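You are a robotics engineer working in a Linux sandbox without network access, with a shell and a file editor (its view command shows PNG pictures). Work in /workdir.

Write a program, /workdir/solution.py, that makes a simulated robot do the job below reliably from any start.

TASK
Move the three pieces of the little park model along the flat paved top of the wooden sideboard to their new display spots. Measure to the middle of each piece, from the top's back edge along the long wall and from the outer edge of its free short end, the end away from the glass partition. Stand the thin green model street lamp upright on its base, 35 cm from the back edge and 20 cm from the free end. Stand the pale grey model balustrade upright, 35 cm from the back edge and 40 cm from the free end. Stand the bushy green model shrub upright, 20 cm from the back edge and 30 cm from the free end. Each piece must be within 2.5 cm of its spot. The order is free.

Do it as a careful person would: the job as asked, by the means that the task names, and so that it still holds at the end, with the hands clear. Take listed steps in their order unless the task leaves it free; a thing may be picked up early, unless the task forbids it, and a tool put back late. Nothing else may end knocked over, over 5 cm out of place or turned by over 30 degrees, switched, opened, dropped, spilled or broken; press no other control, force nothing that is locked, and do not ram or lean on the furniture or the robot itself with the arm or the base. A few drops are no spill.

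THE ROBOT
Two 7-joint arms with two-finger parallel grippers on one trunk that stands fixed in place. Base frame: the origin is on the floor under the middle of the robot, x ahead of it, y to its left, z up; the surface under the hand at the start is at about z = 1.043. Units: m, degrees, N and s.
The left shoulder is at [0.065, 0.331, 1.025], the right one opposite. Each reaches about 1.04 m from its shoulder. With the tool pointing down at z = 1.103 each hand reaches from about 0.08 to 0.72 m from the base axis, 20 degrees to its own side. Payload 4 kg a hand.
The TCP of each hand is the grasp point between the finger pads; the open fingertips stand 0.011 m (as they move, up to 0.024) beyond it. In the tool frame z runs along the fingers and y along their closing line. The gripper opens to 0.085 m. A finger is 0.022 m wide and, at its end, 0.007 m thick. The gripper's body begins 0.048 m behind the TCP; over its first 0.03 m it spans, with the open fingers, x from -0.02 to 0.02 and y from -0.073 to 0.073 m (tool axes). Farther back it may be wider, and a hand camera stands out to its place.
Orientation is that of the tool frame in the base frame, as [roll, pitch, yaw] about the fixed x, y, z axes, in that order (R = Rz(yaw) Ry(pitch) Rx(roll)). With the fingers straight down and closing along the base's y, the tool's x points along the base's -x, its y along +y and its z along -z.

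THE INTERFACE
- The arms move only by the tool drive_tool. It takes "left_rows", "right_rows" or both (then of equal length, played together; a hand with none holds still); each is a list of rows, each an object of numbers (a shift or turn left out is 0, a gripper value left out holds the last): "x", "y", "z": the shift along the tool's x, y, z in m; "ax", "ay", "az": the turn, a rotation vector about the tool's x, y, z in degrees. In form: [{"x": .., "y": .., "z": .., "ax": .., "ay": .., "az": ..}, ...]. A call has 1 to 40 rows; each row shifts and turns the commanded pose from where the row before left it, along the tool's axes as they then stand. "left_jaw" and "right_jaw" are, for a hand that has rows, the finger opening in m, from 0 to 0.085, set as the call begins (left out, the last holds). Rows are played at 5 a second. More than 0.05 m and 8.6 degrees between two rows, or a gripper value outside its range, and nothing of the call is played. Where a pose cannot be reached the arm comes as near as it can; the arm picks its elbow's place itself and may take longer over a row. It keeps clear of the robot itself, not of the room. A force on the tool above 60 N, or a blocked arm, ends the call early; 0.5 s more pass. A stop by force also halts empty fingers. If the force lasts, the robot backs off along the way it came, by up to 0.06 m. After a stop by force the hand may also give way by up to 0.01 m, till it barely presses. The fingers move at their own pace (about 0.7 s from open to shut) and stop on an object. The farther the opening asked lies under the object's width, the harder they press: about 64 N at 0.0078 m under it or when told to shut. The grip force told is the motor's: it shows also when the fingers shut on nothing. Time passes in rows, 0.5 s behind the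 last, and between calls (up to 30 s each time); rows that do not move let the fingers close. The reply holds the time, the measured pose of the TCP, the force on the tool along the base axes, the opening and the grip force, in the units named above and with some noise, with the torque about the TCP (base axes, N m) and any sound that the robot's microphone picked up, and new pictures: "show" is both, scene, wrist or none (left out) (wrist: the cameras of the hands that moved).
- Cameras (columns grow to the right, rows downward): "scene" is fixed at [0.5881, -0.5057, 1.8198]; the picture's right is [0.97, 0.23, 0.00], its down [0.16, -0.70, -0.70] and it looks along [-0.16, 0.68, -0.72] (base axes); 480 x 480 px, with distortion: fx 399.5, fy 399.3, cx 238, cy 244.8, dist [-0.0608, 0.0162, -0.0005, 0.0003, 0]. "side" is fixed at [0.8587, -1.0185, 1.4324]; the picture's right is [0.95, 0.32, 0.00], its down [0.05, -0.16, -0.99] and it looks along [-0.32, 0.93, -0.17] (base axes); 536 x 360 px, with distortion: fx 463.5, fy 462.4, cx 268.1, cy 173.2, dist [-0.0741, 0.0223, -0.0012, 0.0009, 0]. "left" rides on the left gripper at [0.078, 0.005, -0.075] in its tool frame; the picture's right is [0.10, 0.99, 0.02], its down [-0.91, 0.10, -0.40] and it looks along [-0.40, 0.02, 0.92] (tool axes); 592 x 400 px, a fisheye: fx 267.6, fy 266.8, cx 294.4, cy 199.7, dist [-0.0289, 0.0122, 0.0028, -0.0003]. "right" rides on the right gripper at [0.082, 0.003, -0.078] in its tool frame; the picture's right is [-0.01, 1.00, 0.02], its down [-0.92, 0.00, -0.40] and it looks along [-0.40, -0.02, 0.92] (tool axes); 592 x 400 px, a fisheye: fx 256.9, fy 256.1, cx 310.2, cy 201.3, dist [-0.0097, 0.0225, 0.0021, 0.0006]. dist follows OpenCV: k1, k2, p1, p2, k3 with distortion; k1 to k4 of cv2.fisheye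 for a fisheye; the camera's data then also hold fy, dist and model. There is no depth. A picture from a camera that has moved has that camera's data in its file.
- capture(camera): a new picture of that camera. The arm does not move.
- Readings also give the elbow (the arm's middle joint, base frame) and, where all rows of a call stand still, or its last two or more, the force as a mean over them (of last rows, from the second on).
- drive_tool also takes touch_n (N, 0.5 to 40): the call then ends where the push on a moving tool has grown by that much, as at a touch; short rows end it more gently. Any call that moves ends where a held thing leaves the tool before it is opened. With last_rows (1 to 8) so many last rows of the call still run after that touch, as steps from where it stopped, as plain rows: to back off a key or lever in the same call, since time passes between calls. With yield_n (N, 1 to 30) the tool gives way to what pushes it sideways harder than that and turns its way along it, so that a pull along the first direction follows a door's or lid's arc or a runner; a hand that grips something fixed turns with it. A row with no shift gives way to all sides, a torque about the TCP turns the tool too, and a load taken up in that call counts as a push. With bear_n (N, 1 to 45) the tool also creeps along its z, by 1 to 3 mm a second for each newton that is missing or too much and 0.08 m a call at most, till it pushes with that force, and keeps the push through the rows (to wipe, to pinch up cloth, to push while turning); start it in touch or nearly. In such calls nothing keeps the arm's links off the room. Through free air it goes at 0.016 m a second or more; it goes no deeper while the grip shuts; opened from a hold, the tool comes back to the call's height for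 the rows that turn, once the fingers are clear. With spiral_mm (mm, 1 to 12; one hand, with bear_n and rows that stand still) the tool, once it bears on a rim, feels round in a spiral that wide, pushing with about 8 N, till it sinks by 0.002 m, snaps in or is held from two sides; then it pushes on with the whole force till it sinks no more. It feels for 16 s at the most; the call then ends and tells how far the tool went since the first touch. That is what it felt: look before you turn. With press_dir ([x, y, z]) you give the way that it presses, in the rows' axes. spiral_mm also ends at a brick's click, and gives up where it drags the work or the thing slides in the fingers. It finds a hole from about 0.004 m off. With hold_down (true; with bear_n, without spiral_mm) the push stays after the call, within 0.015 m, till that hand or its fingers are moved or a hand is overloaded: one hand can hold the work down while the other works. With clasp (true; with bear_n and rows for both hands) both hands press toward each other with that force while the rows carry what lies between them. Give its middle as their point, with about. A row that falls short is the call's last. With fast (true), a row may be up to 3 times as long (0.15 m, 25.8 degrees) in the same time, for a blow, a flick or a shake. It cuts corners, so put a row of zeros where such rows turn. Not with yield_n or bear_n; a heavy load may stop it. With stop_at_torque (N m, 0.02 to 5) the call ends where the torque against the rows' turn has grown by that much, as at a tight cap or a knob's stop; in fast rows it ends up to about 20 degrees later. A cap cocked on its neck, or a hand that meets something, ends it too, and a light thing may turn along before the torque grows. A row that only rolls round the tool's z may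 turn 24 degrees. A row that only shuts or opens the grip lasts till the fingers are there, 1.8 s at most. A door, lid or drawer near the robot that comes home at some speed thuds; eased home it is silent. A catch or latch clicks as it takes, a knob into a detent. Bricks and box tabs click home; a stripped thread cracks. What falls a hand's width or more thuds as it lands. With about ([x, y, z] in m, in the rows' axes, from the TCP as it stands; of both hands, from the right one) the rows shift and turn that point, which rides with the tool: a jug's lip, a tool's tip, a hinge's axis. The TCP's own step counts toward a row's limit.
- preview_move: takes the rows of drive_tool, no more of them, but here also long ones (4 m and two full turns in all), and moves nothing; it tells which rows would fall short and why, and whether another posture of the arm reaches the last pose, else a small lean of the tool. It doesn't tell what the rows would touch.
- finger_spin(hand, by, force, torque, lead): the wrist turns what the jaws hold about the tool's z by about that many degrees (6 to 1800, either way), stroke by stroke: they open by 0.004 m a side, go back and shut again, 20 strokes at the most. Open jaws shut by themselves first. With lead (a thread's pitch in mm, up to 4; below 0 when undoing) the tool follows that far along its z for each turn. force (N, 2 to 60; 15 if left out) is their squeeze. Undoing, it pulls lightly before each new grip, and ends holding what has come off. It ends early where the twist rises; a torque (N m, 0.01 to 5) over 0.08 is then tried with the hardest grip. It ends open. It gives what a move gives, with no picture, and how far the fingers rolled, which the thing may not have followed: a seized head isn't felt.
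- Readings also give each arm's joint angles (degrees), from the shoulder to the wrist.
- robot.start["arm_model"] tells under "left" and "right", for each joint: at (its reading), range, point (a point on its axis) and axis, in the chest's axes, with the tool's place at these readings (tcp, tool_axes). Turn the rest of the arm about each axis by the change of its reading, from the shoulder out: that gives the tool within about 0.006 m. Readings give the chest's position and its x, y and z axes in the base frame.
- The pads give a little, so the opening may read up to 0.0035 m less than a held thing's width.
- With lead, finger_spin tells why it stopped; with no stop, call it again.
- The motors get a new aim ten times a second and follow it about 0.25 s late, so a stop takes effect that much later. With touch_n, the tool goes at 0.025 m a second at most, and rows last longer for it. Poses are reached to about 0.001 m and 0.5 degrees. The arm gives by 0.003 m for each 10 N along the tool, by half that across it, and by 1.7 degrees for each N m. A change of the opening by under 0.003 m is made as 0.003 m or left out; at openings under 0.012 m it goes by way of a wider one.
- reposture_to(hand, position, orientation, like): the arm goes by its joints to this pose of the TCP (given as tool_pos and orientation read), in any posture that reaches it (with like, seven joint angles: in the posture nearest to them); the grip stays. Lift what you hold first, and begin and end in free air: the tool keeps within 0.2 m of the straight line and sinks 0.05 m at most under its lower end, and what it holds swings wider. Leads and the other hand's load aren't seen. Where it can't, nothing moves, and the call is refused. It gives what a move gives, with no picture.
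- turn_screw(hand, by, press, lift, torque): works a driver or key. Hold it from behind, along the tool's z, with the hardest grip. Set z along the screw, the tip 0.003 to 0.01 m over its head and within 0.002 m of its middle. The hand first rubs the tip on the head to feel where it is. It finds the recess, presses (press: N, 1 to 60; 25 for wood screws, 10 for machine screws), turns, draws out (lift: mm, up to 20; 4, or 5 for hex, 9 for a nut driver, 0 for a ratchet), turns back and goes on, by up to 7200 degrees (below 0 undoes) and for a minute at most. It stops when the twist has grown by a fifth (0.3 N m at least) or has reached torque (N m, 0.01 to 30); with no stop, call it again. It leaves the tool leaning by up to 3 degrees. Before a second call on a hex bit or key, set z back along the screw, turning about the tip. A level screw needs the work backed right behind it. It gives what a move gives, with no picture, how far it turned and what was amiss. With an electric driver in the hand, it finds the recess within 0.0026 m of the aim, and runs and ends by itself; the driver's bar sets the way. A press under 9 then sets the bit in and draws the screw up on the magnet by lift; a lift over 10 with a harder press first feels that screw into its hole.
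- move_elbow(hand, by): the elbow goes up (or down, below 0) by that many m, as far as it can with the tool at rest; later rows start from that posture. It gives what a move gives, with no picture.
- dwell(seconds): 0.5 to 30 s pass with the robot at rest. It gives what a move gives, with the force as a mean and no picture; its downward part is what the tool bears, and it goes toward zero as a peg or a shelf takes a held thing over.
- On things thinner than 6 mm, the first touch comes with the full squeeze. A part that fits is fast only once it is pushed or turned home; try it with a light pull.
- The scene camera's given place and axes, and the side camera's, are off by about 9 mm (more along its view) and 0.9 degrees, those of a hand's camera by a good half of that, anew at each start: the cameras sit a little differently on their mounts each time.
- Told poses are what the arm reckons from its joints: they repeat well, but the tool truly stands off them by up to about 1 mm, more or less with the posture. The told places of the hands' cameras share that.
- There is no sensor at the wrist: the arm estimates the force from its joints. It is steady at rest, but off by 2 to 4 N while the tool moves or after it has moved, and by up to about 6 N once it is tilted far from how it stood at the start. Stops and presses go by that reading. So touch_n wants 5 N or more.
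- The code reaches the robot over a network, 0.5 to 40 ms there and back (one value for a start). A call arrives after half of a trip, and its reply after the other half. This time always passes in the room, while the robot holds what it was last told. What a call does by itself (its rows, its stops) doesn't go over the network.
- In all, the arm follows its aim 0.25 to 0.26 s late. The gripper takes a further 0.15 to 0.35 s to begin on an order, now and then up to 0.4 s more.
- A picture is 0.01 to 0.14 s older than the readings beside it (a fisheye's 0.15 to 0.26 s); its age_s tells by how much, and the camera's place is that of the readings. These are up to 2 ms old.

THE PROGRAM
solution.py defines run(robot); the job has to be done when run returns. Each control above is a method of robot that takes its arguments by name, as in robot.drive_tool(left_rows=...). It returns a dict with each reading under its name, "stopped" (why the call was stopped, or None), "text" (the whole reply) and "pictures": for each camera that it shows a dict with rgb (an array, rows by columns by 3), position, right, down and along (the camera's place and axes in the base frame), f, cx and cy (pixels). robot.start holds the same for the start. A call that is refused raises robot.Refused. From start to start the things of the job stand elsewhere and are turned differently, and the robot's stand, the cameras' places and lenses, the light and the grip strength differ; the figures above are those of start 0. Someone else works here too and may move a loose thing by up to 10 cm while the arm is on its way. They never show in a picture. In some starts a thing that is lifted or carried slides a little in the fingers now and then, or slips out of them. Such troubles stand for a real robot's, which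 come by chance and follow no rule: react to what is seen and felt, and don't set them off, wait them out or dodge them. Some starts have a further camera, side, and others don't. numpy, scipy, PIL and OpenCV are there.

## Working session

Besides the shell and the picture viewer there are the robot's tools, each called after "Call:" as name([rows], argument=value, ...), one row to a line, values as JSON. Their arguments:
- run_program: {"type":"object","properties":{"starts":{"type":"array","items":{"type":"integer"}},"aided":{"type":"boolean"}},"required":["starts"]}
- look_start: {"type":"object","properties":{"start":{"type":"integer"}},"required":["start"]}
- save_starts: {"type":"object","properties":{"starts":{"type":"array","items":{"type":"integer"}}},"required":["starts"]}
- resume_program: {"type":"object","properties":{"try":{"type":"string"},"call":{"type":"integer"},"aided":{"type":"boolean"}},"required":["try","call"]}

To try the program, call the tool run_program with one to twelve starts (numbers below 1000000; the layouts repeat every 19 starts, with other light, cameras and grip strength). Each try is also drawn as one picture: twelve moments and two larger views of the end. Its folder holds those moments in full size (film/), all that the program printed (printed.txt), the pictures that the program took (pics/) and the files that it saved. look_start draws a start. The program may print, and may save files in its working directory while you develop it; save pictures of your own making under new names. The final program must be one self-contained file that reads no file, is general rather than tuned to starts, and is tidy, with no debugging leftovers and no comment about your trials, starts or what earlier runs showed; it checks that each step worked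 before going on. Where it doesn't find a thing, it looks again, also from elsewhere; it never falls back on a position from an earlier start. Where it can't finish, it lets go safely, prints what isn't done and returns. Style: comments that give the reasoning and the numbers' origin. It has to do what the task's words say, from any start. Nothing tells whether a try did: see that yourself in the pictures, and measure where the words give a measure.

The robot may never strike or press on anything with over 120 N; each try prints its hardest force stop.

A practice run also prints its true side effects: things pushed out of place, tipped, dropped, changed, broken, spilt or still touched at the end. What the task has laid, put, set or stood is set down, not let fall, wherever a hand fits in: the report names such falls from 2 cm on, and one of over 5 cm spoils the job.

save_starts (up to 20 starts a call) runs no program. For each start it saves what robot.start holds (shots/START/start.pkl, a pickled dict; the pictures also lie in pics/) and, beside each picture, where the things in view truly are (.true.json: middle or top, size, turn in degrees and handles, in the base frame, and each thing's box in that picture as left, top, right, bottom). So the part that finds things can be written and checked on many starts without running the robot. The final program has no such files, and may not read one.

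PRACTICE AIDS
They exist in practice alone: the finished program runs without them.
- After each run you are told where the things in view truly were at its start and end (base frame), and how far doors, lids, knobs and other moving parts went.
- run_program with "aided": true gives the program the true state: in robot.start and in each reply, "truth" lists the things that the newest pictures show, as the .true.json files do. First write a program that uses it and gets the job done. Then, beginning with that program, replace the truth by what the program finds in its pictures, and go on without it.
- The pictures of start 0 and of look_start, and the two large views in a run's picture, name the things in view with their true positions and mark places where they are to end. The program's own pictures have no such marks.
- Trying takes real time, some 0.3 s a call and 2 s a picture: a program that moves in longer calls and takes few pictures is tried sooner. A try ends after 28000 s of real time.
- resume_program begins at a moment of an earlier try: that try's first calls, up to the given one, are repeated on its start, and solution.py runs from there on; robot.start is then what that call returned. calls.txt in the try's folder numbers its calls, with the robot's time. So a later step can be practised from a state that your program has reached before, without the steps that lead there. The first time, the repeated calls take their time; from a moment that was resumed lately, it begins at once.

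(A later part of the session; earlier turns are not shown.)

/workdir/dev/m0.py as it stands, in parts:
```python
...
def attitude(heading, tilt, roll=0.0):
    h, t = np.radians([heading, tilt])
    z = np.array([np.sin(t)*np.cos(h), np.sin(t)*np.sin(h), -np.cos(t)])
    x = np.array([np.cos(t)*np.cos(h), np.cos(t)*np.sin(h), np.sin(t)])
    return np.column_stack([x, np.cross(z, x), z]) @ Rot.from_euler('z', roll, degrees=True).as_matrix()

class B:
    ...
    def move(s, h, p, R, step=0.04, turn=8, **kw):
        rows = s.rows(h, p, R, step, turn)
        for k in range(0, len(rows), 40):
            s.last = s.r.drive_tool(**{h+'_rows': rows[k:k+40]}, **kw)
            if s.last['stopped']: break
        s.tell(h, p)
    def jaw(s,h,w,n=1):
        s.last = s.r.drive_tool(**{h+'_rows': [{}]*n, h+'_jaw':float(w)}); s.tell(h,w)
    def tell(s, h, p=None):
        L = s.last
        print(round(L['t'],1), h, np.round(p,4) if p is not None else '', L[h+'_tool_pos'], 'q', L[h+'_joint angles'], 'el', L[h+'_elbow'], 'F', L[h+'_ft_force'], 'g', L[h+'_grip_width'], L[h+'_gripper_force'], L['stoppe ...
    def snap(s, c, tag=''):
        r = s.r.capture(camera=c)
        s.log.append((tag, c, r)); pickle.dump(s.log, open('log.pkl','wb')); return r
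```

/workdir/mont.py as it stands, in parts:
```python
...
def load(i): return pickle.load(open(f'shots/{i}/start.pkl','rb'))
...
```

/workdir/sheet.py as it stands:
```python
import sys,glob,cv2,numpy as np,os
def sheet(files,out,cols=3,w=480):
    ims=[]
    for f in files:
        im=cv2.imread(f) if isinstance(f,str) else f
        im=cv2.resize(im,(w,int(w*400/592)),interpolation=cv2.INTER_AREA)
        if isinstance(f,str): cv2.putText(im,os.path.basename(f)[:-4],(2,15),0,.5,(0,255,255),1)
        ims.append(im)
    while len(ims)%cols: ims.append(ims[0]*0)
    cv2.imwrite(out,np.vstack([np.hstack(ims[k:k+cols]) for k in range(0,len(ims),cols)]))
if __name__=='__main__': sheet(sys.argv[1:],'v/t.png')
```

Call:
run_program(starts=[1], aided=true)

```text
start 1: the program ran to its end; ended at 100 s after 85 calls; force stops 1, the hardest at 60 N; side effects: model shrub is still touched; picture: runs/003_start1/film.png
truly, at the start (base frame, m): model street lamp middle [0.52, 0.267, 1.117], turned -64.0 degrees; sideboard top top [0.657, -0.054, 1.044], turned -88.0 degrees; model balustrade middle [0.606, 0.536, 1.087], turned -59.0 degrees; model shrub middle [0.843, 0.5, 1.08], turned -123.0 degrees; rolling pin middle [0.486, 0.709, 1.105], turned 2.0 degrees
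truly, at the end (base frame, m): model street lamp middle [0.559, -0.138, 1.117], turned -99.0 degrees; sideboard top top [0.657, -0.054, 1.044], turned -88.0 degrees; model balustrade middle [0.562, 0.056, 1.087], turned -114.0 degrees; model shrub middle [0.648, -0.003, 1.294], turned -173.0 degrees
.498, 1.08], 'size': [0.064, 0.064, 0.072], 'yaw': -130.0, 'tilt': 0, 'foot_top_z': [1.044, 1.116]}
83.5 left 0.073 [0.8429, 0.4993, 1.0844] q [12.0, 47.7, 58.7, 60.1, -61.1, 49.3, 31.2] el [0.3699, 0.273, 1.3039] F [-0.4, 0.0, 2.3] g 0.0857 29.3 None
{'name': 'model shrub', 'centre': [0.848, 0.498, 1.08], 'size': [0.064, 0.064, 0.072], 'yaw': -130.0, 'tilt': 0, 'foot_top_z': [1.044, 1.116]}
85.8 left [0.843 0.5   1.229] [0.8447, 0.4997, 1.2243] q [0.2, 47.5, 61.5, 26.0, -56.4, 73.2, 12.2] el [0.3741, 0.3379, 1.3049] F [1.2, 0.7, -1.4] g 0.0857 29.1 None
{'name': 'model shrub', 'centre': [0.849, 0.498, 1.22], 'size': [0.064, 0.064, 0.072], 'yaw': -131.0, 'tilt': 1, 'foot_top_z': [1.183, 1.256]}
90.5 left [ 0.7063 -0.0323  1.229 ] [0.706, -0.0325, 1.2279] q [53.0, 36.4, 59.5, 49.9, -48.1, 64.6, 21.3] el [0.2201, 0.132, 1.3599] F [1.1, -1.1, -2.8] g 0.0857 29.0 None

{'name': 'model shrub', 'centre': [0.708, -0.037, 1.223], 'size': [0.064, 0.064, 0.072], 'yaw': -173.0, 'tilt': 1, 'foot_top_z': [1.187, 1.259]}
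92.7 left [ 0.7063 -0.0323  1.089 ] [0.7065, -0.0311, 1.0895] q [58.4, 38.4, 55.7, 74.3, -55.7, 43.3, 36.1] el [0.2059, 0.1081, 1.3509] F [-1.2, -0.2, -2.6] g 0.0857 29.3 None
95.2 left [ 0.7063 -0.0323  1.074 ] [0.7058, -0.0313, 1.085] q [58.3, 38.2, 54.8, 75.5, -56.4, 41.8, 37.1] el [0.2061, 0.1089, 1.352] F [-1.5, -0.4, -1.6] g 0.0857 29.2 stopped in row 10 (left hand): the force on the tool changed by as much as was asked; the commanded pose now lies on the row's line, as far along as the tool got
{'name': 'model shrub', 'centre': [0.708, -0.036, 1.08], 'size': [0.064, 0.064, 0.072], 'yaw': -172.0, 'tilt': 0, 'foot_top_z': [1.044, 1.116]}
96.5 left 0.085 [0.7058, -0.0313, 1.0848] q [58.3, 38.2, 54.8, 75.5, -56.4, 41.9, 37.1] el [0.2061, 0.1089, 1.352] F [-1.5, -0.4, -2.3] g 0.0857 0.2 None
98.0 left [0.6447 0.0025 1.1497] [0.6442, 0.0021, 1.1501] q [67.1, 26.8, 60.9, 81.6, -46.4, 44.6, 33.4] el [0.1441, 0.154, 1.3982] F [2.6, 1.4, -1.5] g 0.0857 0.1 None
98.7 left 0.085 [0.6447, 0.0022, 1.1499] q [67.0, 26.9, 60.9, 81.5, -46.4, 44.7, 33.4] el [0.1441, 0.154, 1.3982] F [2.7, 1.6, -1.5] g 0.0857 0.0 None
{'name': 'model shrub', 'centre': [0.647, -0.002, 1.145], 'size': [0.064, 0.064, 0.072], 'yaw': -173.0, 'tilt': 0, 'foot_top_z': [1.109, 1.181]} [ 0.70627155 -0.03226721  1.044     ]
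100.1 left [0.6447 0.0025 1.2997] [0.6454, 0.0015, 1.2994] q [58.8, 28.5, 65.4, 49.7, -43.2, 72.7, 19.6] el [0.1739, 0.159, 1.392] F [-0.4, -1.0, -2.2] g 0.0857 0.3 None
```

```bash
cd /workdir; d=$(ls -d runs/*_start1 | tail -1); sed -e "s/ el \[[^]]*\]//; s/ q \[[^]]*\]//; s/'size': \[[^]]*\], //; s/'name': 'model //; s/ left / /" $d/printed.txt | cut -c1-170; python3 sheet.py $(ls $d/pics/*.png | grep -v 000_ | grep -v scene| head -24)
```

```text
{street lamp', 'centre': [0.52, 0.267, 1.117], 'yaw': -64.0, 'tilt': 0, 'foot_top_z': [1.044, 1.19]}
17.3 [0.436  0.2786 1.267 ] [0.4363, 0.2777, 1.2678] F [1.9, 1.4, -2.3] g 0.0853 0.0 None
18.6 [0.436  0.2786 1.147 ] [0.4361, 0.2796, 1.1463] F [2.6, 0.7, -1.8] g 0.0853 0.1 None
19.4 0.085 [0.4363, 0.2792, 1.1469] F [2.8, 0.9, -1.9] g 0.0853 0.0 None
{street lamp', 'centre': [0.52, 0.267, 1.117], 'yaw': -64.0, 'tilt': 0, 'foot_top_z': [1.044, 1.19]}
20.1 [0.436  0.2786 1.147 ] [0.436, 0.2781, 1.147] F [2.9, 0.6, -2.4] g 0.0853 0.0 None
22.3 [0.52  0.267 1.094] [0.5207, 0.2679, 1.0936] F [1.1, 0.1, -2.5] g 0.0853 0.0 None
23.0 0.085 [0.5201, 0.2673, 1.0936] F [0.7, 0.2, -2.2] g 0.0853 0.0 None
{street lamp', 'centre': [0.52, 0.267, 1.117], 'yaw': -64.0, 'tilt': 0, 'foot_top_z': [1.044, 1.19]}
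24.6 0.018 [0.5201, 0.2674, 1.0937] F [0.6, 0.2, -2.3] g 0.018 0.1 None
25.8 0.0149 [0.5201, 0.2674, 1.0937] F [0.7, 0.3, -2.2] g 0.0151 0.1 None
27.0 0.0118 [0.5201, 0.2674, 1.0937] F [0.6, 0.2, -2.3] g 0.0119 0.0 None
28.3 0.0087 [0.5201, 0.2674, 1.0937] F [0.6, 0.3, -2.2] g 0.0115 18.1 None
{street lamp', 'centre': [0.52, 0.267, 1.117], 'yaw': -64.0, 'tilt': 0, 'foot_top_z': [1.044, 1.19]}
31.5 [0.52  0.267 1.244] [0.5195, 0.2669, 1.2439] F [1.3, 1.8, -2.2] g 0.0115 17.5 None
{street lamp', 'centre': [0.519, 0.267, 1.267], 'yaw': -64.0, 'tilt': 0, 'foot_top_z': [1.193, 1.34]}
35.1 [ 0.5599 -0.1374  1.244 ] [0.56, -0.1375, 1.243] F [-0.4, 0.3, -4.6] g 0.0115 18.2 None

{street lamp', 'centre': [0.56, -0.138, 1.267], 'yaw': -100.0, 'tilt': 0, 'foot_top_z': [1.193, 1.34]}
37.1 [ 0.5599 -0.1374  1.104 ] [0.5601, -0.137, 1.104] F [-0.3, -1.4, -2.3] g 0.0115 18.4 None
40.8 [ 0.5599 -0.1374  1.089 ] [0.5602, -0.1377, 1.0938] F [-1.2, 0.9, -0.3] g 0.0115 18.2 stopped in row 16 (left hand): the force on the tool changed by as much as was 
{street lamp', 'centre': [0.56, -0.138, 1.117], 'yaw': -100.0, 'tilt': 0, 'foot_top_z': [1.044, 1.191]}
42.5 0.085 [0.5596, -0.1381, 1.0936] F [-0.8, 0.1, -3.0] g 0.0853 0.0 None
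44.4 [ 0.4982 -0.0792  1.147 ] [0.4984, -0.0785, 1.1469] F [0.4, 0.8, -4.0] g 0.0853 0.0 None
45.1 0.085 [0.4986, -0.0786, 1.1468] F [0.4, 0.9, -3.8] g 0.0853 0.2 None
{street lamp', 'centre': [0.559, -0.138, 1.117], 'yaw': -99.0, 'tilt': 0, 'foot_top_z': [1.044, 1.19]} [ 0.55985288 -0.13744122  1.044     ]
46.5 [ 0.4982 -0.0792  1.297 ] [0.4983, -0.0786, 1.2973] F [-2.4, 0.1, -3.4] g 0.0853 0.0 None
{balustrade', 'centre': [0.606, 0.536, 1.087], 'yaw': -59.0, 'tilt': 0, 'foot_top_z': [1.044, 1.131]}
50.3 [0.5182 0.5455 1.2897] [0.5198, 0.5456, 1.2889] F [1.7, -0.9, -1.4] g 0.0853 0.0 None
51.4 [0.5182 0.5455 1.1697] [0.5188, 0.5451, 1.17] F [1.4, -1.7, -2.9] g 0.0853 0.0 None
52.2 0.085 [0.5187, 0.545, 1.17] F [1.7, -1.6, -2.7] g 0.0853 0.1 None
{balustrade', 'centre': [0.606, 0.536, 1.087], 'yaw': -59.0, 'tilt': 0, 'foot_top_z': [1.044, 1.131]}
52.9 [0.5182 0.5455 1.1697] [0.5187, 0.5449, 1.1693] F [2.3, -1.5, -2.5] g 0.0853 0.1 None
54.7 [0.5821 0.5759 1.099 ] [0.5728, 0.5652, 1.1194] F [1.4, -2.9, -2.0] g 0.0857 0.5 stopped in row 5 (left hand): the force on the tool passed its limit at 60 N (the re
55.5 0.085 [0.5741, 0.5648, 1.119] F [0.7, -3.9, -1.1] g 0.0857 0.4 None
{balustrade', 'centre': [0.606, 0.536, 1.087], 'yaw': -59.0, 'tilt': 0, 'foot_top_z': [1.044, 1.131]}
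57.0 0.03 [0.5739, 0.5664, 1.1185] F [3.4, -0.1, -2.8] g 0.0302 0.2 None
58.2 0.0269 [0.5739, 0.5665, 1.1187] F [3.5, 0.3, -2.5] g 0.0274 1.2 None
59.4 0.0238 [0.574, 0.5665, 1.1187] F [3.5, 0.5, -0.1] g 0.0274 16.3 None
{balustrade', 'centre': [0.609, 0.531, 1.087], 'yaw': -59.0, 'tilt': 0, 'foot_top_z': [1.044, 1.131]}
61.3 [0.5821 0.5759 1.249 ] [0.5823, 0.5753, 1.2488] F [2.6, -2.1, -5.8] g 0.0274 16.8 None
{balustrade', 'centre': [0.617, 0.538, 1.218], 'yaw': -60.0, 'tilt': 2, 'foot_top_z': [1.172, 1.264]}
65.2 [0.5712 0.1052 1.249 ] [0.572, 0.1056, 1.2505] F [-0.6, 0.6, -3.1] g 0.0274 16.3 None

{balustrade', 'centre': [0.562, 0.056, 1.22], 'yaw': -115.0, 'tilt': 2, 'foot_top_z': [1.174, 1.266]}
67.5 [0.5712 0.1052 1.109 ] [0.5722, 0.1049, 1.1189] F [-0.4, -3.2, 13.5] g 0.0274 17.3 None
69.0 [0.5712 0.1052 1.094 ] [0.5717, 0.105, 1.1185] F [0.8, -1.6, -2.3] g 0.0274 16.7 stopped in row 5 (left hand): the force on the tool changed by as much as was asked;
{balustrade', 'centre': [0.563, 0.055, 1.088], 'yaw': -114.0, 'tilt': 0, 'foot_top_z': [1.044, 1.131]}
70.6 0.085 [0.5704, 0.1051, 1.1177] F [1.2, -2.0, -3.0] g 0.0853 0.0 None
72.4 [0.5092 0.1392 1.1697] [0.5093, 0.1399, 1.1705] F [-0.5, -1.5, -2.2] g 0.0853 0.0 None
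73.1 0.085 [0.5094, 0.1395, 1.1701] F [-0.4, -1.6, -2.3] g 0.0853 0.2 None
{balustrade', 'centre': [0.562, 0.056, 1.087], 'yaw': -114.0, 'tilt': 0, 'foot_top_z': [1.044, 1.131]} [0.55287298 0.06243695 1.044     ]
74.5 [0.5092 0.1392 1.3197] [0.5085, 0.1382, 1.3201] F [0.9, -1.1, -3.0] g 0.0853 0.0 None
{shrub', 'centre': [0.843, 0.5, 1.08], 'yaw': -123.0, 'tilt': 0, 'foot_top_z': [1.044, 1.116]}
77.4 [0.7739 0.4849 1.2697] [0.7742, 0.4859, 1.2689] F [0.7, -1.4, -3.0] g 0.0853 0.1 None
78.7 [0.7739 0.4849 1.1497] [0.7738, 0.4842, 1.1509] F [-0.2, 1.2, -2.4] g 0.0853 0.2 None
79.4 0.085 [0.7741, 0.4843, 1.1505] F [-0.3, 0.4, -2.7] g 0.0853 0.0 None
{shrub', 'centre': [0.843, 0.5, 1.08], 'yaw': -123.0, 'tilt': 0, 'foot_top_z': [1.044, 1.116]}
80.2 [0.7739 0.4849 1.1497] [0.7739, 0.4861, 1.1498] F [-0.1, 0.8, -2.4] g 0.0853 0.1 None
81.7 [0.843 0.5   1.079] [0.843, 0.4993, 1.0844] F [-1.7, -0.6, 3.9] g 0.0857 0.1 None
82.4 0.085 [0.8431, 0.4993, 1.0843] F [-1.5, -0.4, 3.8] g 0.0857 0.1 None
{shrub', 'centre': [0.848, 0.498, 1.08], 'yaw': -130.0, 'tilt': 0, 'foot_top_z': [1.044, 1.116]}
83.5 0.073 [0.8429, 0.4993, 1.0844] F [-0.4, 0.0, 2.3] g 0.0857 29.3 None
{shrub', 'centre': [0.848, 0.498, 1.08], 'yaw': -130.0, 'tilt': 0, 'foot_top_z': [1.044, 1.116]}
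85.8 [0.843 0.5   1.229] [0.8447, 0.4997, 1.2243] F [1.2, 0.7, -1.4] g 0.0857 29.1 None
{shrub', 'centre': [0.849, 0.498, 1.22], 'yaw': -131.0, 'tilt': 1, 'foot_top_z': [1.183, 1.256]}
90.5 [ 0.7063 -0.0323  1.229 ] [0.706, -0.0325, 1.2279] F [1.1, -1.1, -2.8] g 0.0857 29.0 None

{shrub', 'centre': [0.708, -0.037, 1.223], 'yaw': -173.0, 'tilt': 1, 'foot_top_z': [1.187, 1.259]}
92.7 [ 0.7063 -0.0323  1.089 ] [0.7065, -0.0311, 1.0895] F [-1.2, -0.2, -2.6] g 0.0857 29.3 None
95.2 [ 0.7063 -0.0323  1.074 ] [0.7058, -0.0313, 1.085] F [-1.5, -0.4, -1.6] g 0.0857 29.2 stopped in row 10 (left hand): the force on the tool changed by as much as was 
{shrub', 'centre': [0.708, -0.036, 1.08], 'yaw': -172.0, 'tilt': 0, 'foot_top_z': [1.044, 1.116]}
96.5 0.085 [0.7058, -0.0313, 1.0848] F [-1.5, -0.4, -2.3] g 0.0857 0.2 None
98.0 [0.6447 0.0025 1.1497] [0.6442, 0.0021, 1.1501] F [2.6, 1.4, -1.5] g 0.0857 0.1 None
98.7 0.085 [0.6447, 0.0022, 1.1499] F [2.7, 1.6, -1.5] g 0.0857 0.0 None
{shrub', 'centre': [0.647, -0.002, 1.145], 'yaw': -173.0, 'tilt': 0, 'foot_top_z': [1.109, 1.181]} [ 0.70627155 -0.03226721  1.044     ]
100.1 [0.6447 0.0025 1.2997] [0.6454, 0.0015, 1.2994] F [-0.4, -1.0, -2.2] g 0.0857 0.3 None
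```

```bash
cd /workdir; cat > lg.py <<'E'
import pickle,sys,cv2,numpy as np
from sheet import sheet
def show(path,sel,cols=3,w=480):
    L=pickle.load(open(path,'rb')); ims=[]
    for k,(tag,c,r) in enumerate(L):
        if c!='all' and sel(k,tag,c):
            im=r['pictures'][c]['rgb'][:,:,::-1].copy(); cv2.putText(im,f'{k} {tag} {c}',(2,20),0,.7,(0,255,255),2); ims.append(im)
    sheet(ims,'v/t.png',cols,w)
E
python3 -c "
from lg import *
show('runs/003_start1/log.pkl',lambda k,t,c:(c=='left' and t in('pre','at','lift')) or (t=='over' and c=='right' and 0))"
```

```text
(no output)
```

View /workdir/v/t.png

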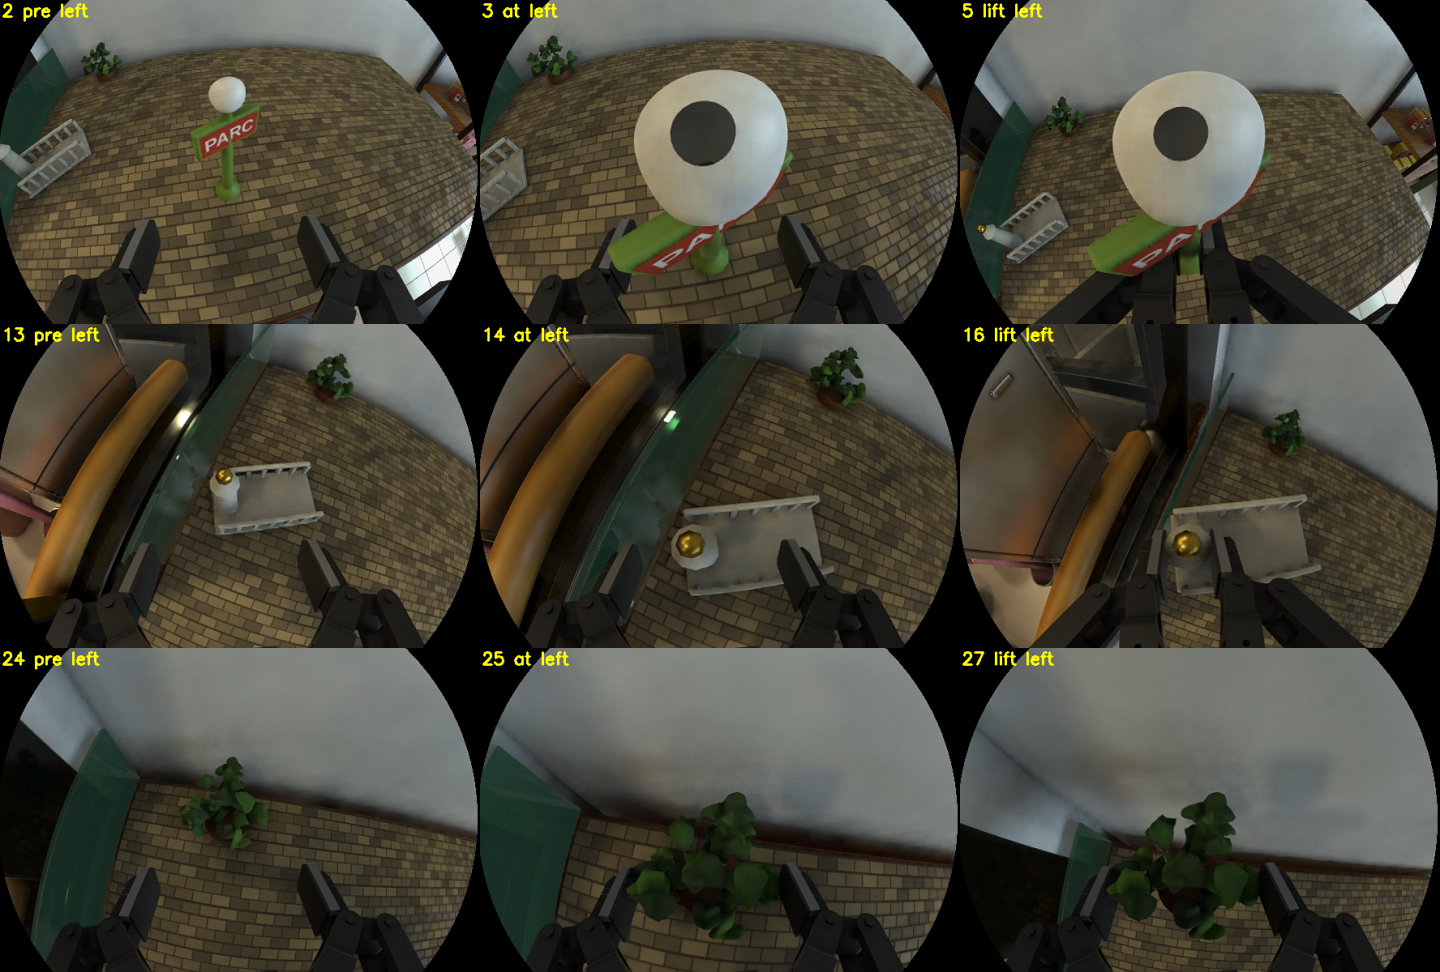

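```bash
cd /workdir; cat dev/m0.py - > solution.py <<'E'
def run(robot):
    b = B(robot); b.log.append(('start','all',robot.start)); b.tell=lambda *a:None
    T={t['name']:t for t in robot.start['truth']}
    def upd(tag='',cams=('left',)):
        b.last=robot.drive_tool(left_rows=[{}])
        for c in cams:
            for t in b.snap(c,tag)['truth']: T[t['name']]=t
    z0=T['sideboard top']['top'][2]; up=np.array([0,0,1.]); N='model shrub'
    for h,p,R in (('right',(0.42,-0.42,1.34),attitude(30,55)),('left',(0.42,0.33,1.34),attitude(0,45))):
        b.last = robot.reposture_to(hand=h, position=list(p), orientation=list(map(float,Rot.from_matrix(R).as_euler('xyz',degrees=True))), like=[0,0,0,50,0,90,-90])
    def ctr(): c=np.array(T[N]['centre']); c[2]=z0; return c
    for hd,tl,rl in ((0,55,0),(40,55,0),(70,50,0),(-30,55,0),(0,25,0),(0,0,0),(90,0,0),(-90,0,0),(0,-15,0),(-90,-20,0)):
        R=attitude(hd,tl,rl); b.move('left',ctr()+up*.06-R[:,2]*.10,R); upd('view')
    for rel,h in ((0,.068),(0,.05),(0,.025),(-90,.068),(-90,.05),(-90,.025),(-20,.068),(-20,.04),(20,.04),(-70,.04),(-45,.074)):
        c=ctr(); y0=T[N]['yaw']; R=attitude(y0+rel,0)
        b.move('left',c+up*.11,R,left_jaw=.085); b.move('left',c+up*h,R,step=.005,touch_n=8)
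        st=b.last['stopped']; w=.079
        while w>0 and not st:
            b.jaw('left',w)
            if b.last['left_gripper_force']>10: break
            w-=.004
        r=b.last; upd('grip')
        print(rel,h,round(r['left_tool_pos'][2]-z0,3),bool(st),round(w,3),r['left_grip_width'],r['left_gripper_force'],'dyaw',T[N]['yaw']-y0,np.round(ctr()-c,3),T[N]['tilt'])
        b.jaw('left',.085); b.move('left',c+up*.11,R,step=.02); upd('after')
    b.jaw('left',0)
    for u,v in ((0,0),(.025,0),(.025,.025),(0,.025),(-.025,.025),(-.025,-.025),(.025,-.025),(.038,0),(-.038,0)):
        c=ctr(); R=attitude(T[N]['yaw'],0); p=c+u*R[:,0]-v*R[:,1]
        b.move('left',p+up*.11,R); b.move('left',p+up*.04,R,step=.002,touch_n=6); z=b.last['left_tool_pos'][2]-z0
        b.move('left',p+up*.12,R); upd('probe'); print(u,v,round(z,4),np.round(ctr()-c,3),T[N]['tilt'])
E
```

```text
(no output)
```

Call:
run_program(starts=[10], aided=true)

```text
start 10: the program ran to its end; ended at 241 s after 213 calls; force stops 0; side effects: none; picture: runs/004_start10/film.png
truly, at the start (base frame, m): model street lamp middle [0.555, 0.233, 1.123], turned -59.0 degrees; sideboard top top [0.667, -0.008, 1.054], turned -88.0 degrees; model balustrade middle [0.459, 0.596, 1.101], turned -44.0 degrees; model shrub middle [0.643, 0.466, 1.089], turned 41.0 degrees
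truly, at the end (base frame, m): model street lamp middle [0.555, 0.233, 1.123], turned -59.0 degrees; sideboard top top [0.667, -0.008, 1.054], turned -88.0 degrees; model balustrade middle [0.459, 0.596, 1.101], turned -44.0 degrees; model shrub middle [0.571, 0.461, 1.089], turned 47.0 degrees; rolling pin middle [0.492, 0.753, 1.115], turned 2.0 degrees
0 0.068 0.068 False 0.059 0.0636 20.2 dyaw 0.0 [ 0.    -0.001  0.   ] 0
0 0.05 0.05 False 0.059 0.0636 20.0 dyaw 0.0 [0. 0. 0.] 0
0 0.025 0.026 False 0.079 0.0827 15.4 dyaw 0.0 [0. 0. 0.] 0
-90 0.068 0.068 False 0.059 0.0636 21.2 dyaw 0.0 [0. 0. 0.] 0
-90 0.05 0.05 False 0.063 0.0663 17.0 dyaw 1.0 [0.002 0.001 0.   ] 0
-90 0.025 0.027 False 0.079 0.0827 12.4 dyaw 0.0 [0.    0.001 0.   ] 0
-20 0.068 0.069 False 0.055 0.0597 20.7 dyaw 1.0 [0. 0. 0.] 0
-20 0.04 0.041 False 0.079 0.0807 19.8 dyaw -1.0 [-0.001  0.002  0.   ] 0
20 0.04 0.04 False 0.059 0.064 24.0 dyaw 5.0 [-0.001  0.     0.   ] 0
-70 0.04 0.04 False 0.075 0.0776 20.1 dyaw 1.0 [ 0.    -0.001  0.   ] 0
-45 0.074 0.075 False 0.059 0.0636 20.8 dyaw 0.0 [ 0.    -0.001  0.   ] 0
0 0 0.0951 [0. 0. 0.] 0
0.025 0 0.0952 [-0.001  0.     0.   ] 0
0.025 0.025 0.0949 [-0.001  0.     0.   ] 0
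0 0.025 0.0951 [0. 0. 0.] 0
-0.025 0.025 0.095 [0. 0. 0.] 0
-0.025 -0.025 0.0951 [-0.001  0.     0.   ] 0
0.025 -0.025 0.0952 [0. 0. 0.] 0
0.038 0 0.095 [-0.001  0.     0.   ] 0
-0.038 0 0.0949 [0. 0. 0.] 0
```

```bash
cd /workdir; python3 -c "
from lg import *
show('runs/004_start10/log.pkl',lambda k,t,c:t=='view' or k in (11,17),4,360)"
```

```text
(no output)
```

View /workdir/v/t.png

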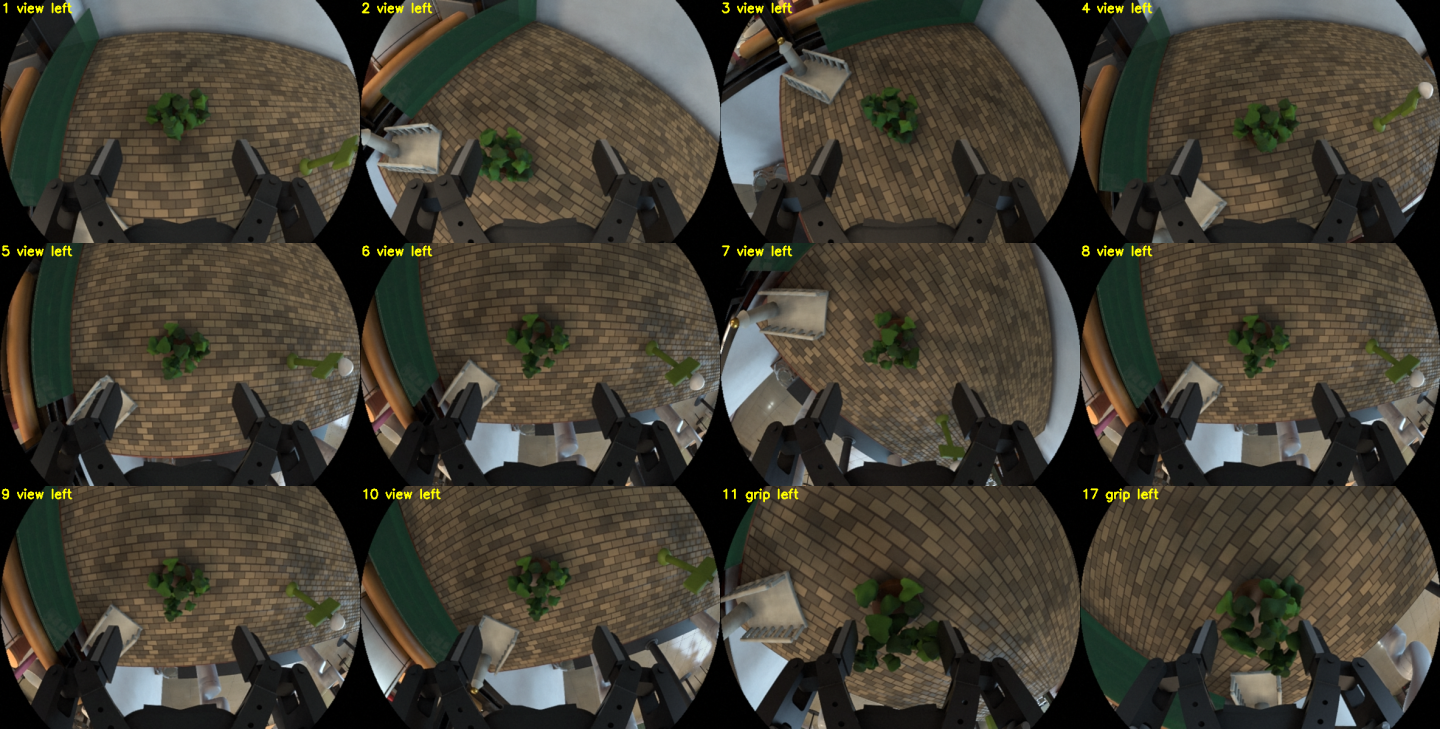

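```bash
cd /workdir; cat dev/m0.py - > solution.py <<'E'
def run(robot):
    b = B(robot); out=[]; tell=b.tell; b.tell=lambda *a:None
    def shot(c):
        r=robot.capture(camera=c); out.append(dict(cam=c,pic=r['pictures'][c],truth=r.get('truth'),state={k:v for k,v in b.last.items() if k not in('pictures','truth')}))
    for h,p,R in (('right',(0.42,-0.33,1.36),attitude(0,50)),('left',(0.42,0.33,1.36),attitude(0,50))):
        b.last = robot.reposture_to(hand=h, position=list(p), orientation=list(map(float,Rot.from_matrix(R).as_euler('xyz',degrees=True))), like=[0,-22,0,85,0,67,-90])
        print(b.last[h+'_joint angles'],end='')
    for h,p,a in (('right',(0.42,-0.33,1.36),(0,50)),('right',(0.64,-0.2,1.28),(0,30)),('right',(0.58,-0.02,1.31),(55,55)),('right',(0.35,-0.36,1.36),(45,65)),
                  ('left',(0.42,0.33,1.36),(0,50)),('left',(0.58,0.05,1.30),(-35,45)),('left',(0.58,0.22,1.31),(45,45)),('left',(0.60,0.38,1.31),(5,30))):
        b.move(h,p,attitude(*a)); b.last=robot.drive_tool(**{h+'_rows':[{}]}); shot(h)
        e=np.linalg.norm(np.array(p)-b.last[h+'_tool_pos'])
        if e>.004: tell(h,p)
    shot('scene'); shot('right')
    pickle.dump(out,open('views.pkl','wb'))
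E
```

```text
(no output)
```

Call:
run_program(starts=[0,1,2,3,4,5,6,7,8,9,11,13], aided=true)

```text
start 0: the program ran to its end; ended at 44 s after 28 calls; force stops 0; side effects: none; picture: runs/005_start0/film.png
truly, at the start (base frame, m): model street lamp middle [0.488, 0.598, 1.119], turned -39.0 degrees; sideboard top top [0.602, 0.012, 1.043], turned -84.0 degrees; model balustrade middle [0.569, 0.4, 1.085], turned -47.0 degrees; model shrub middle [0.718, 0.368, 1.079], turned -157.0 degrees
truly, at the end (base frame, m): model street lamp middle [0.488, 0.598, 1.119], turned -39.0 degrees; sideboard top top [0.602, 0.012, 1.043], turned -84.0 degrees; model balustrade middle [0.569, 0.4, 1.085], turned -47.0 degrees; model shrub middle [0.718, 0.368, 1.079], turned -157.0 degrees
[58.3, -26.9, 19.6, 85.1, 37.3, 77.5, -30.9][58.4, -27.0, 19.5, 85.3, 37.5, 77.3, -31.2]

start 1: the program ran to its end; ended at 44 s after 28 calls; force stops 0; side effects: none; picture: runs/005_start1/film.png
truly, at the start (base frame, m): model street lamp middle [0.52, 0.267, 1.117], turned -64.0 degrees; sideboard top top [0.657, -0.054, 1.044], turned -88.0 degrees; model balustrade middle [0.606, 0.536, 1.087], turned -59.0 degrees; model shrub middle [0.843, 0.5, 1.08], turned -123.0 degrees; rolling pin middle [0.486, 0.709, 1.105], turned 2.0 degrees
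truly, at the end (base frame, m): model street lamp middle [0.52, 0.267, 1.117], turned -64.0 degrees; sideboard top top [0.657, -0.054, 1.044], turned -88.0 degrees; model balustrade middle [0.606, 0.536, 1.087], turned -59.0 degrees; model shrub middle [0.843, 0.5, 1.08], turned -123.0 degrees; rolling pin middle [0.486, 0.709, 1.105], turned 2.0 degrees
[59.2, -27.1, 19.7, 85.4, 38.1, 77.7, -31.6][58.5, -26.9, 19.9, 85.0, 37.0, 77.5, -30.7]

start 2: the program ran to its end; ended at 42 s after 28 calls; force stops 0; side effects: none; picture: runs/005_start2/film.png
truly, at the start (base frame, m): model street lamp middle [0.361, 0.434, 1.116], turned -58.0 degrees; sideboard top top [0.65, 0.043, 1.045], turned -85.0 degrees; model balustrade middle [0.587, 0.587, 1.093], turned -48.0 degrees; model shrub middle [0.751, 0.384, 1.083], turned 79.0 degrees
truly, at the end (base frame, m): model street lamp middle [0.361, 0.434, 1.116], turned -58.0 degrees; sideboard top top [0.65, 0.043, 1.045], turned -85.0 degrees; model balustrade middle [0.587, 0.587, 1.093], turned -48.0 degrees; model shrub middle [0.751, 0.384, 1.083], turned 79.0 degrees
[60.4, -27.0, 20.2, 84.8, 38.5, 78.6, -32.1][59.3, -27.0, 19.9, 85.1, 37.8, 77.8, -31.6]

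start 3: the program ran to its end; ended at 42 s after 28 calls; force stops 0; side effects: none; picture: runs/005_start3/film.png
truly, at the start (base frame, m): model street lamp middle [0.489, 0.503, 1.106], turned -63.0 degrees; sideboard top top [0.68, -0.138, 1.034], turned -96.0 degrees; model balustrade middle [0.532, 0.278, 1.079], turned -55.0 degrees; model shrub middle [0.908, 0.361, 1.069], turned 146.0 degrees
truly, at the end (base frame, m): model street lamp middle [0.489, 0.503, 1.106], turned -63.0 degrees; sideboard top top [0.68, -0.138, 1.034], turned -96.0 degrees; model balustrade middle [0.532, 0.278, 1.079], turned -55.0 degrees; model shrub middle [0.908, 0.361, 1.069], turned 146.0 degrees; rolling pin middle [0.609, 0.64, 1.094], turned -6.0 degrees; colouring pot middle [0.667, 0.761, 1.444], turned -80.0 degrees; colouring pot middle [0.763, 0.741, 1.439], turned -96.0 degrees
[58.9, -27.0, 19.9, 85.0, 37.4, 77.8, -31.1][59.2, -27.2, 19.8, 85.2, 37.8, 77.6, -31.5]

start 4: the program ran to its end; ended at 44 s after 28 calls; force stops 0; side effects: none; picture: runs/005_start4/film.png
truly, at the start (base frame, m): model street lamp middle [0.524, 0.191, 1.117], turned -55.0 degrees; sideboard top top [0.604, 0.01, 1.038], turned -85.0 degrees; model balustrade middle [0.669, 0.612, 1.085], turned -54.0 degrees; model shrub middle [0.688, 0.268, 1.077], turned -123.0 degrees
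truly, at the end (base frame, m): model street lamp middle [0.524, 0.191, 1.117], turned -55.0 degrees; sideboard top top [0.604, 0.01, 1.038], turned -85.0 degrees; model balustrade middle [0.669, 0.612, 1.085], turned -54.0 degrees; model shrub middle [0.688, 0.268, 1.077], turned -123.0 degrees
[58.6, -27.0, 19.8, 85.2, 37.3, 77.4, -30.7][58.4, -26.9, 19.5, 85.2, 37.6, 77.5, -31.1]

start 5: the program ran to its end; ended at 43 s after 28 calls; force stops 0; side effects: none; picture: runs/005_start5/film.png
truly, at the start (base frame, m): model street lamp middle [0.501, 0.407, 1.11], turned -63.0 degrees; sideboard top top [0.594, -0.057, 1.036], turned -90.0 degrees; model balustrade middle [0.518, 0.539, 1.083], turned -67.0 degrees; model shrub middle [0.77, 0.302, 1.071], turned -59.0 degrees
truly, at the end (base frame, m): model street lamp middle [0.501, 0.407, 1.11], turned -63.0 degrees; sideboard top top [0.594, -0.057, 1.036], turned -90.0 degrees; model balustrade middle [0.518, 0.539, 1.083], turned -67.0 degrees; model shrub middle [0.77, 0.302, 1.071], turned -59.0 degrees; rolling pin middle [0.455, 0.712, 1.095], turned 0.0 degrees
[58.7, -26.9, 19.8, 85.0, 37.4, 77.6, -30.8][59.1, -27.1, 19.7, 85.2, 37.8, 77.7, -31.6]

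start 6: the program ran to its end; ended at 42 s after 28 calls; force stops 0; side effects: none; picture: runs/005_start6/film.png
truly, at the start (base frame, m): model street lamp middle [0.614, 0.587, 1.114], turned -57.0 degrees; sideboard top top [0.692, -0.029, 1.034], turned -89.0 degrees; model balustrade middle [0.749, 0.365, 1.078], turned -36.0 degrees; model shrub middle [0.766, 0.59, 1.069], turned -78.0 degrees
truly, at the end (base frame, m): model street lamp middle [0.614, 0.587, 1.114], turned -57.0 degrees; sideboard top top [0.692, -0.029, 1.034], turned -89.0 degrees; model balustrade middle [0.749, 0.365, 1.078], turned -36.0 degrees; model shrub middle [0.766, 0.59, 1.069], turned -78.0 degrees; rolling pin middle [0.538, 0.737, 1.093], turned 1.0 degrees
[59.2, -27.1, 19.8, 85.2, 37.9, 77.8, -31.3][59.2, -27.2, 19.8, 85.2, 37.8, 77.7, -31.3]

start 7: the program ran to its end; ended at 42 s after 28 calls; force stops 0; side effects: none; picture: runs/005_start7/film.png
truly, at the start (base frame, m): model street lamp middle [0.616, 0.498, 1.119], turned -68.0 degrees; sideboard top top [0.694, -0.031, 1.044], turned -91.0 degrees; model balustrade middle [0.712, 0.395, 1.089], turned -68.0 degrees; model shrub middle [0.574, 0.353, 1.082], turned 153.0 degrees
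truly, at the end (base frame, m): model street lamp middle [0.616, 0.498, 1.119], turned -68.0 degrees; sideboard top top [0.694, -0.031, 1.044], turned -91.0 degrees; model balustrade middle [0.712, 0.395, 1.089], turned -68.0 degrees; model shrub middle [0.574, 0.353, 1.082], turned 153.0 degrees; rolling pin middle [0.565, 0.74, 1.105], turned -1.0 degrees
[59.0, -27.0, 19.7, 85.2, 37.7, 77.7, -31.3][59.4, -27.1, 19.9, 85.1, 37.9, 77.9, -31.6]

start 8: the program ran to its end; ended at 43 s after 28 calls; force stops 0; side effects: none; picture: runs/005_start8/film.png
truly, at the start (base frame, m): model street lamp middle [0.641, 0.473, 1.112], turned -49.0 degrees; sideboard top top [0.707, -0.035, 1.036], turned -87.0 degrees; model balustrade middle [0.522, 0.528, 1.08], turned -33.0 degrees; model shrub middle [0.747, 0.448, 1.071], turned 153.0 degrees
truly, at the end (base frame, m): model street lamp middle [0.641, 0.473, 1.112], turned -49.0 degrees; sideboard top top [0.707, -0.035, 1.036], turned -87.0 degrees; model balustrade middle [0.522, 0.528, 1.08], turned -33.0 degrees; model shrub middle [0.747, 0.448, 1.071], turned 153.0 degrees; rolling pin middle [0.517, 0.723, 1.098], turned 3.0 degrees
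[59.3, -27.2, 19.8, 85.3, 37.9, 77.6, -31.4][58.8, -26.9, 19.8, 85.0, 37.6, 77.8, -31.2]

start 9: the program ran to its end; ended at 42 s after 28 calls; force stops 0; side effects: none; picture: runs/005_start9/film.png
truly, at the start (base frame, m): model street lamp middle [0.53, 0.165, 1.12], turned -56.0 degrees; sideboard top top [0.706, -0.122, 1.044], turned -96.0 degrees; model balustrade middle [0.659, 0.336, 1.088], turned -75.0 degrees; model shrub middle [0.958, 0.449, 1.078], turned -146.0 degrees
truly, at the end (base frame, m): model street lamp middle [0.53, 0.165, 1.12], turned -56.0 degrees; sideboard top top [0.706, -0.122, 1.044], turned -96.0 degrees; model balustrade middle [0.659, 0.336, 1.088], turned -75.0 degrees; model shrub middle [0.958, 0.449, 1.078], turned -146.0 degrees; rolling pin middle [0.64, 0.657, 1.106], turned -6.0 degrees; colouring pot middle [0.699, 0.781, 1.453], turned -80.0 degrees; colouring pot middle [0.793, 0.761, 1.448], turned -97.0 degrees
[58.7, -27.1, 19.7, 85.2, 37.5, 77.5, -31.1][58.9, -27.1, 19.6, 85.3, 37.8, 77.7, -31.7]

start 11: the program ran to its end; ended at 43 s after 28 calls; force stops 0; side effects: none; picture: runs/005_start11/film.png
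truly, at the start (base frame, m): model street lamp middle [0.437, 0.233, 1.115], turned -82.0 degrees; sideboard top top [0.663, -0.088, 1.04], turned -93.0 degrees; model balustrade middle [0.603, 0.366, 1.087], turned -46.0 degrees; model shrub middle [0.443, 0.541, 1.076], turned 21.0 degrees
truly, at the end (base frame, m): model street lamp middle [0.437, 0.233, 1.115], turned -82.0 degrees; sideboard top top [0.663, -0.088, 1.04], turned -93.0 degrees; model balustrade middle [0.603, 0.366, 1.087], turned -46.0 degrees; model shrub middle [0.443, 0.541, 1.076], turned 21.0 degrees; rolling pin middle [0.56, 0.686, 1.101], turned -3.0 degrees
[58.7, -26.9, 19.7, 85.1, 37.5, 77.6, -31.1][58.7, -27.0, 19.5, 85.3, 37.8, 77.5, -31.5]

start 13: the program ran to its end; ended at 42 s after 28 calls; force stops 0; side effects: none; picture: runs/005_start13/film.png
truly, at the start (base frame, m): model street lamp middle [0.59, 0.22, 1.128], turned -77.0 degrees; sideboard top top [0.692, -0.133, 1.052], turned -94.0 degrees; model balustrade middle [0.723, 0.306, 1.096], turned -40.0 degrees; model shrub middle [0.533, 0.476, 1.09], turned 59.0 degrees
truly, at the end (base frame, m): model street lamp middle [0.59, 0.22, 1.128], turned -77.0 degrees; sideboard top top [0.692, -0.133, 1.052], turned -94.0 degrees; model balustrade middle [0.723, 0.306, 1.096], turned -40.0 degrees; model shrub middle [0.533, 0.476, 1.09], turned 59.0 degrees; rolling pin middle [0.596, 0.643, 1.114], turned -4.0 degrees; colouring pot middle [0.652, 0.767, 1.462], turned -78.0 degrees; colouring pot middle [0.743, 0.751, 1.457], turned -94.0 degrees
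[59.3, -27.2, 19.9, 85.3, 37.9, 77.6, -31.3][58.5, -27.0, 19.7, 85.1, 37.3, 77.5, -30.8]
```

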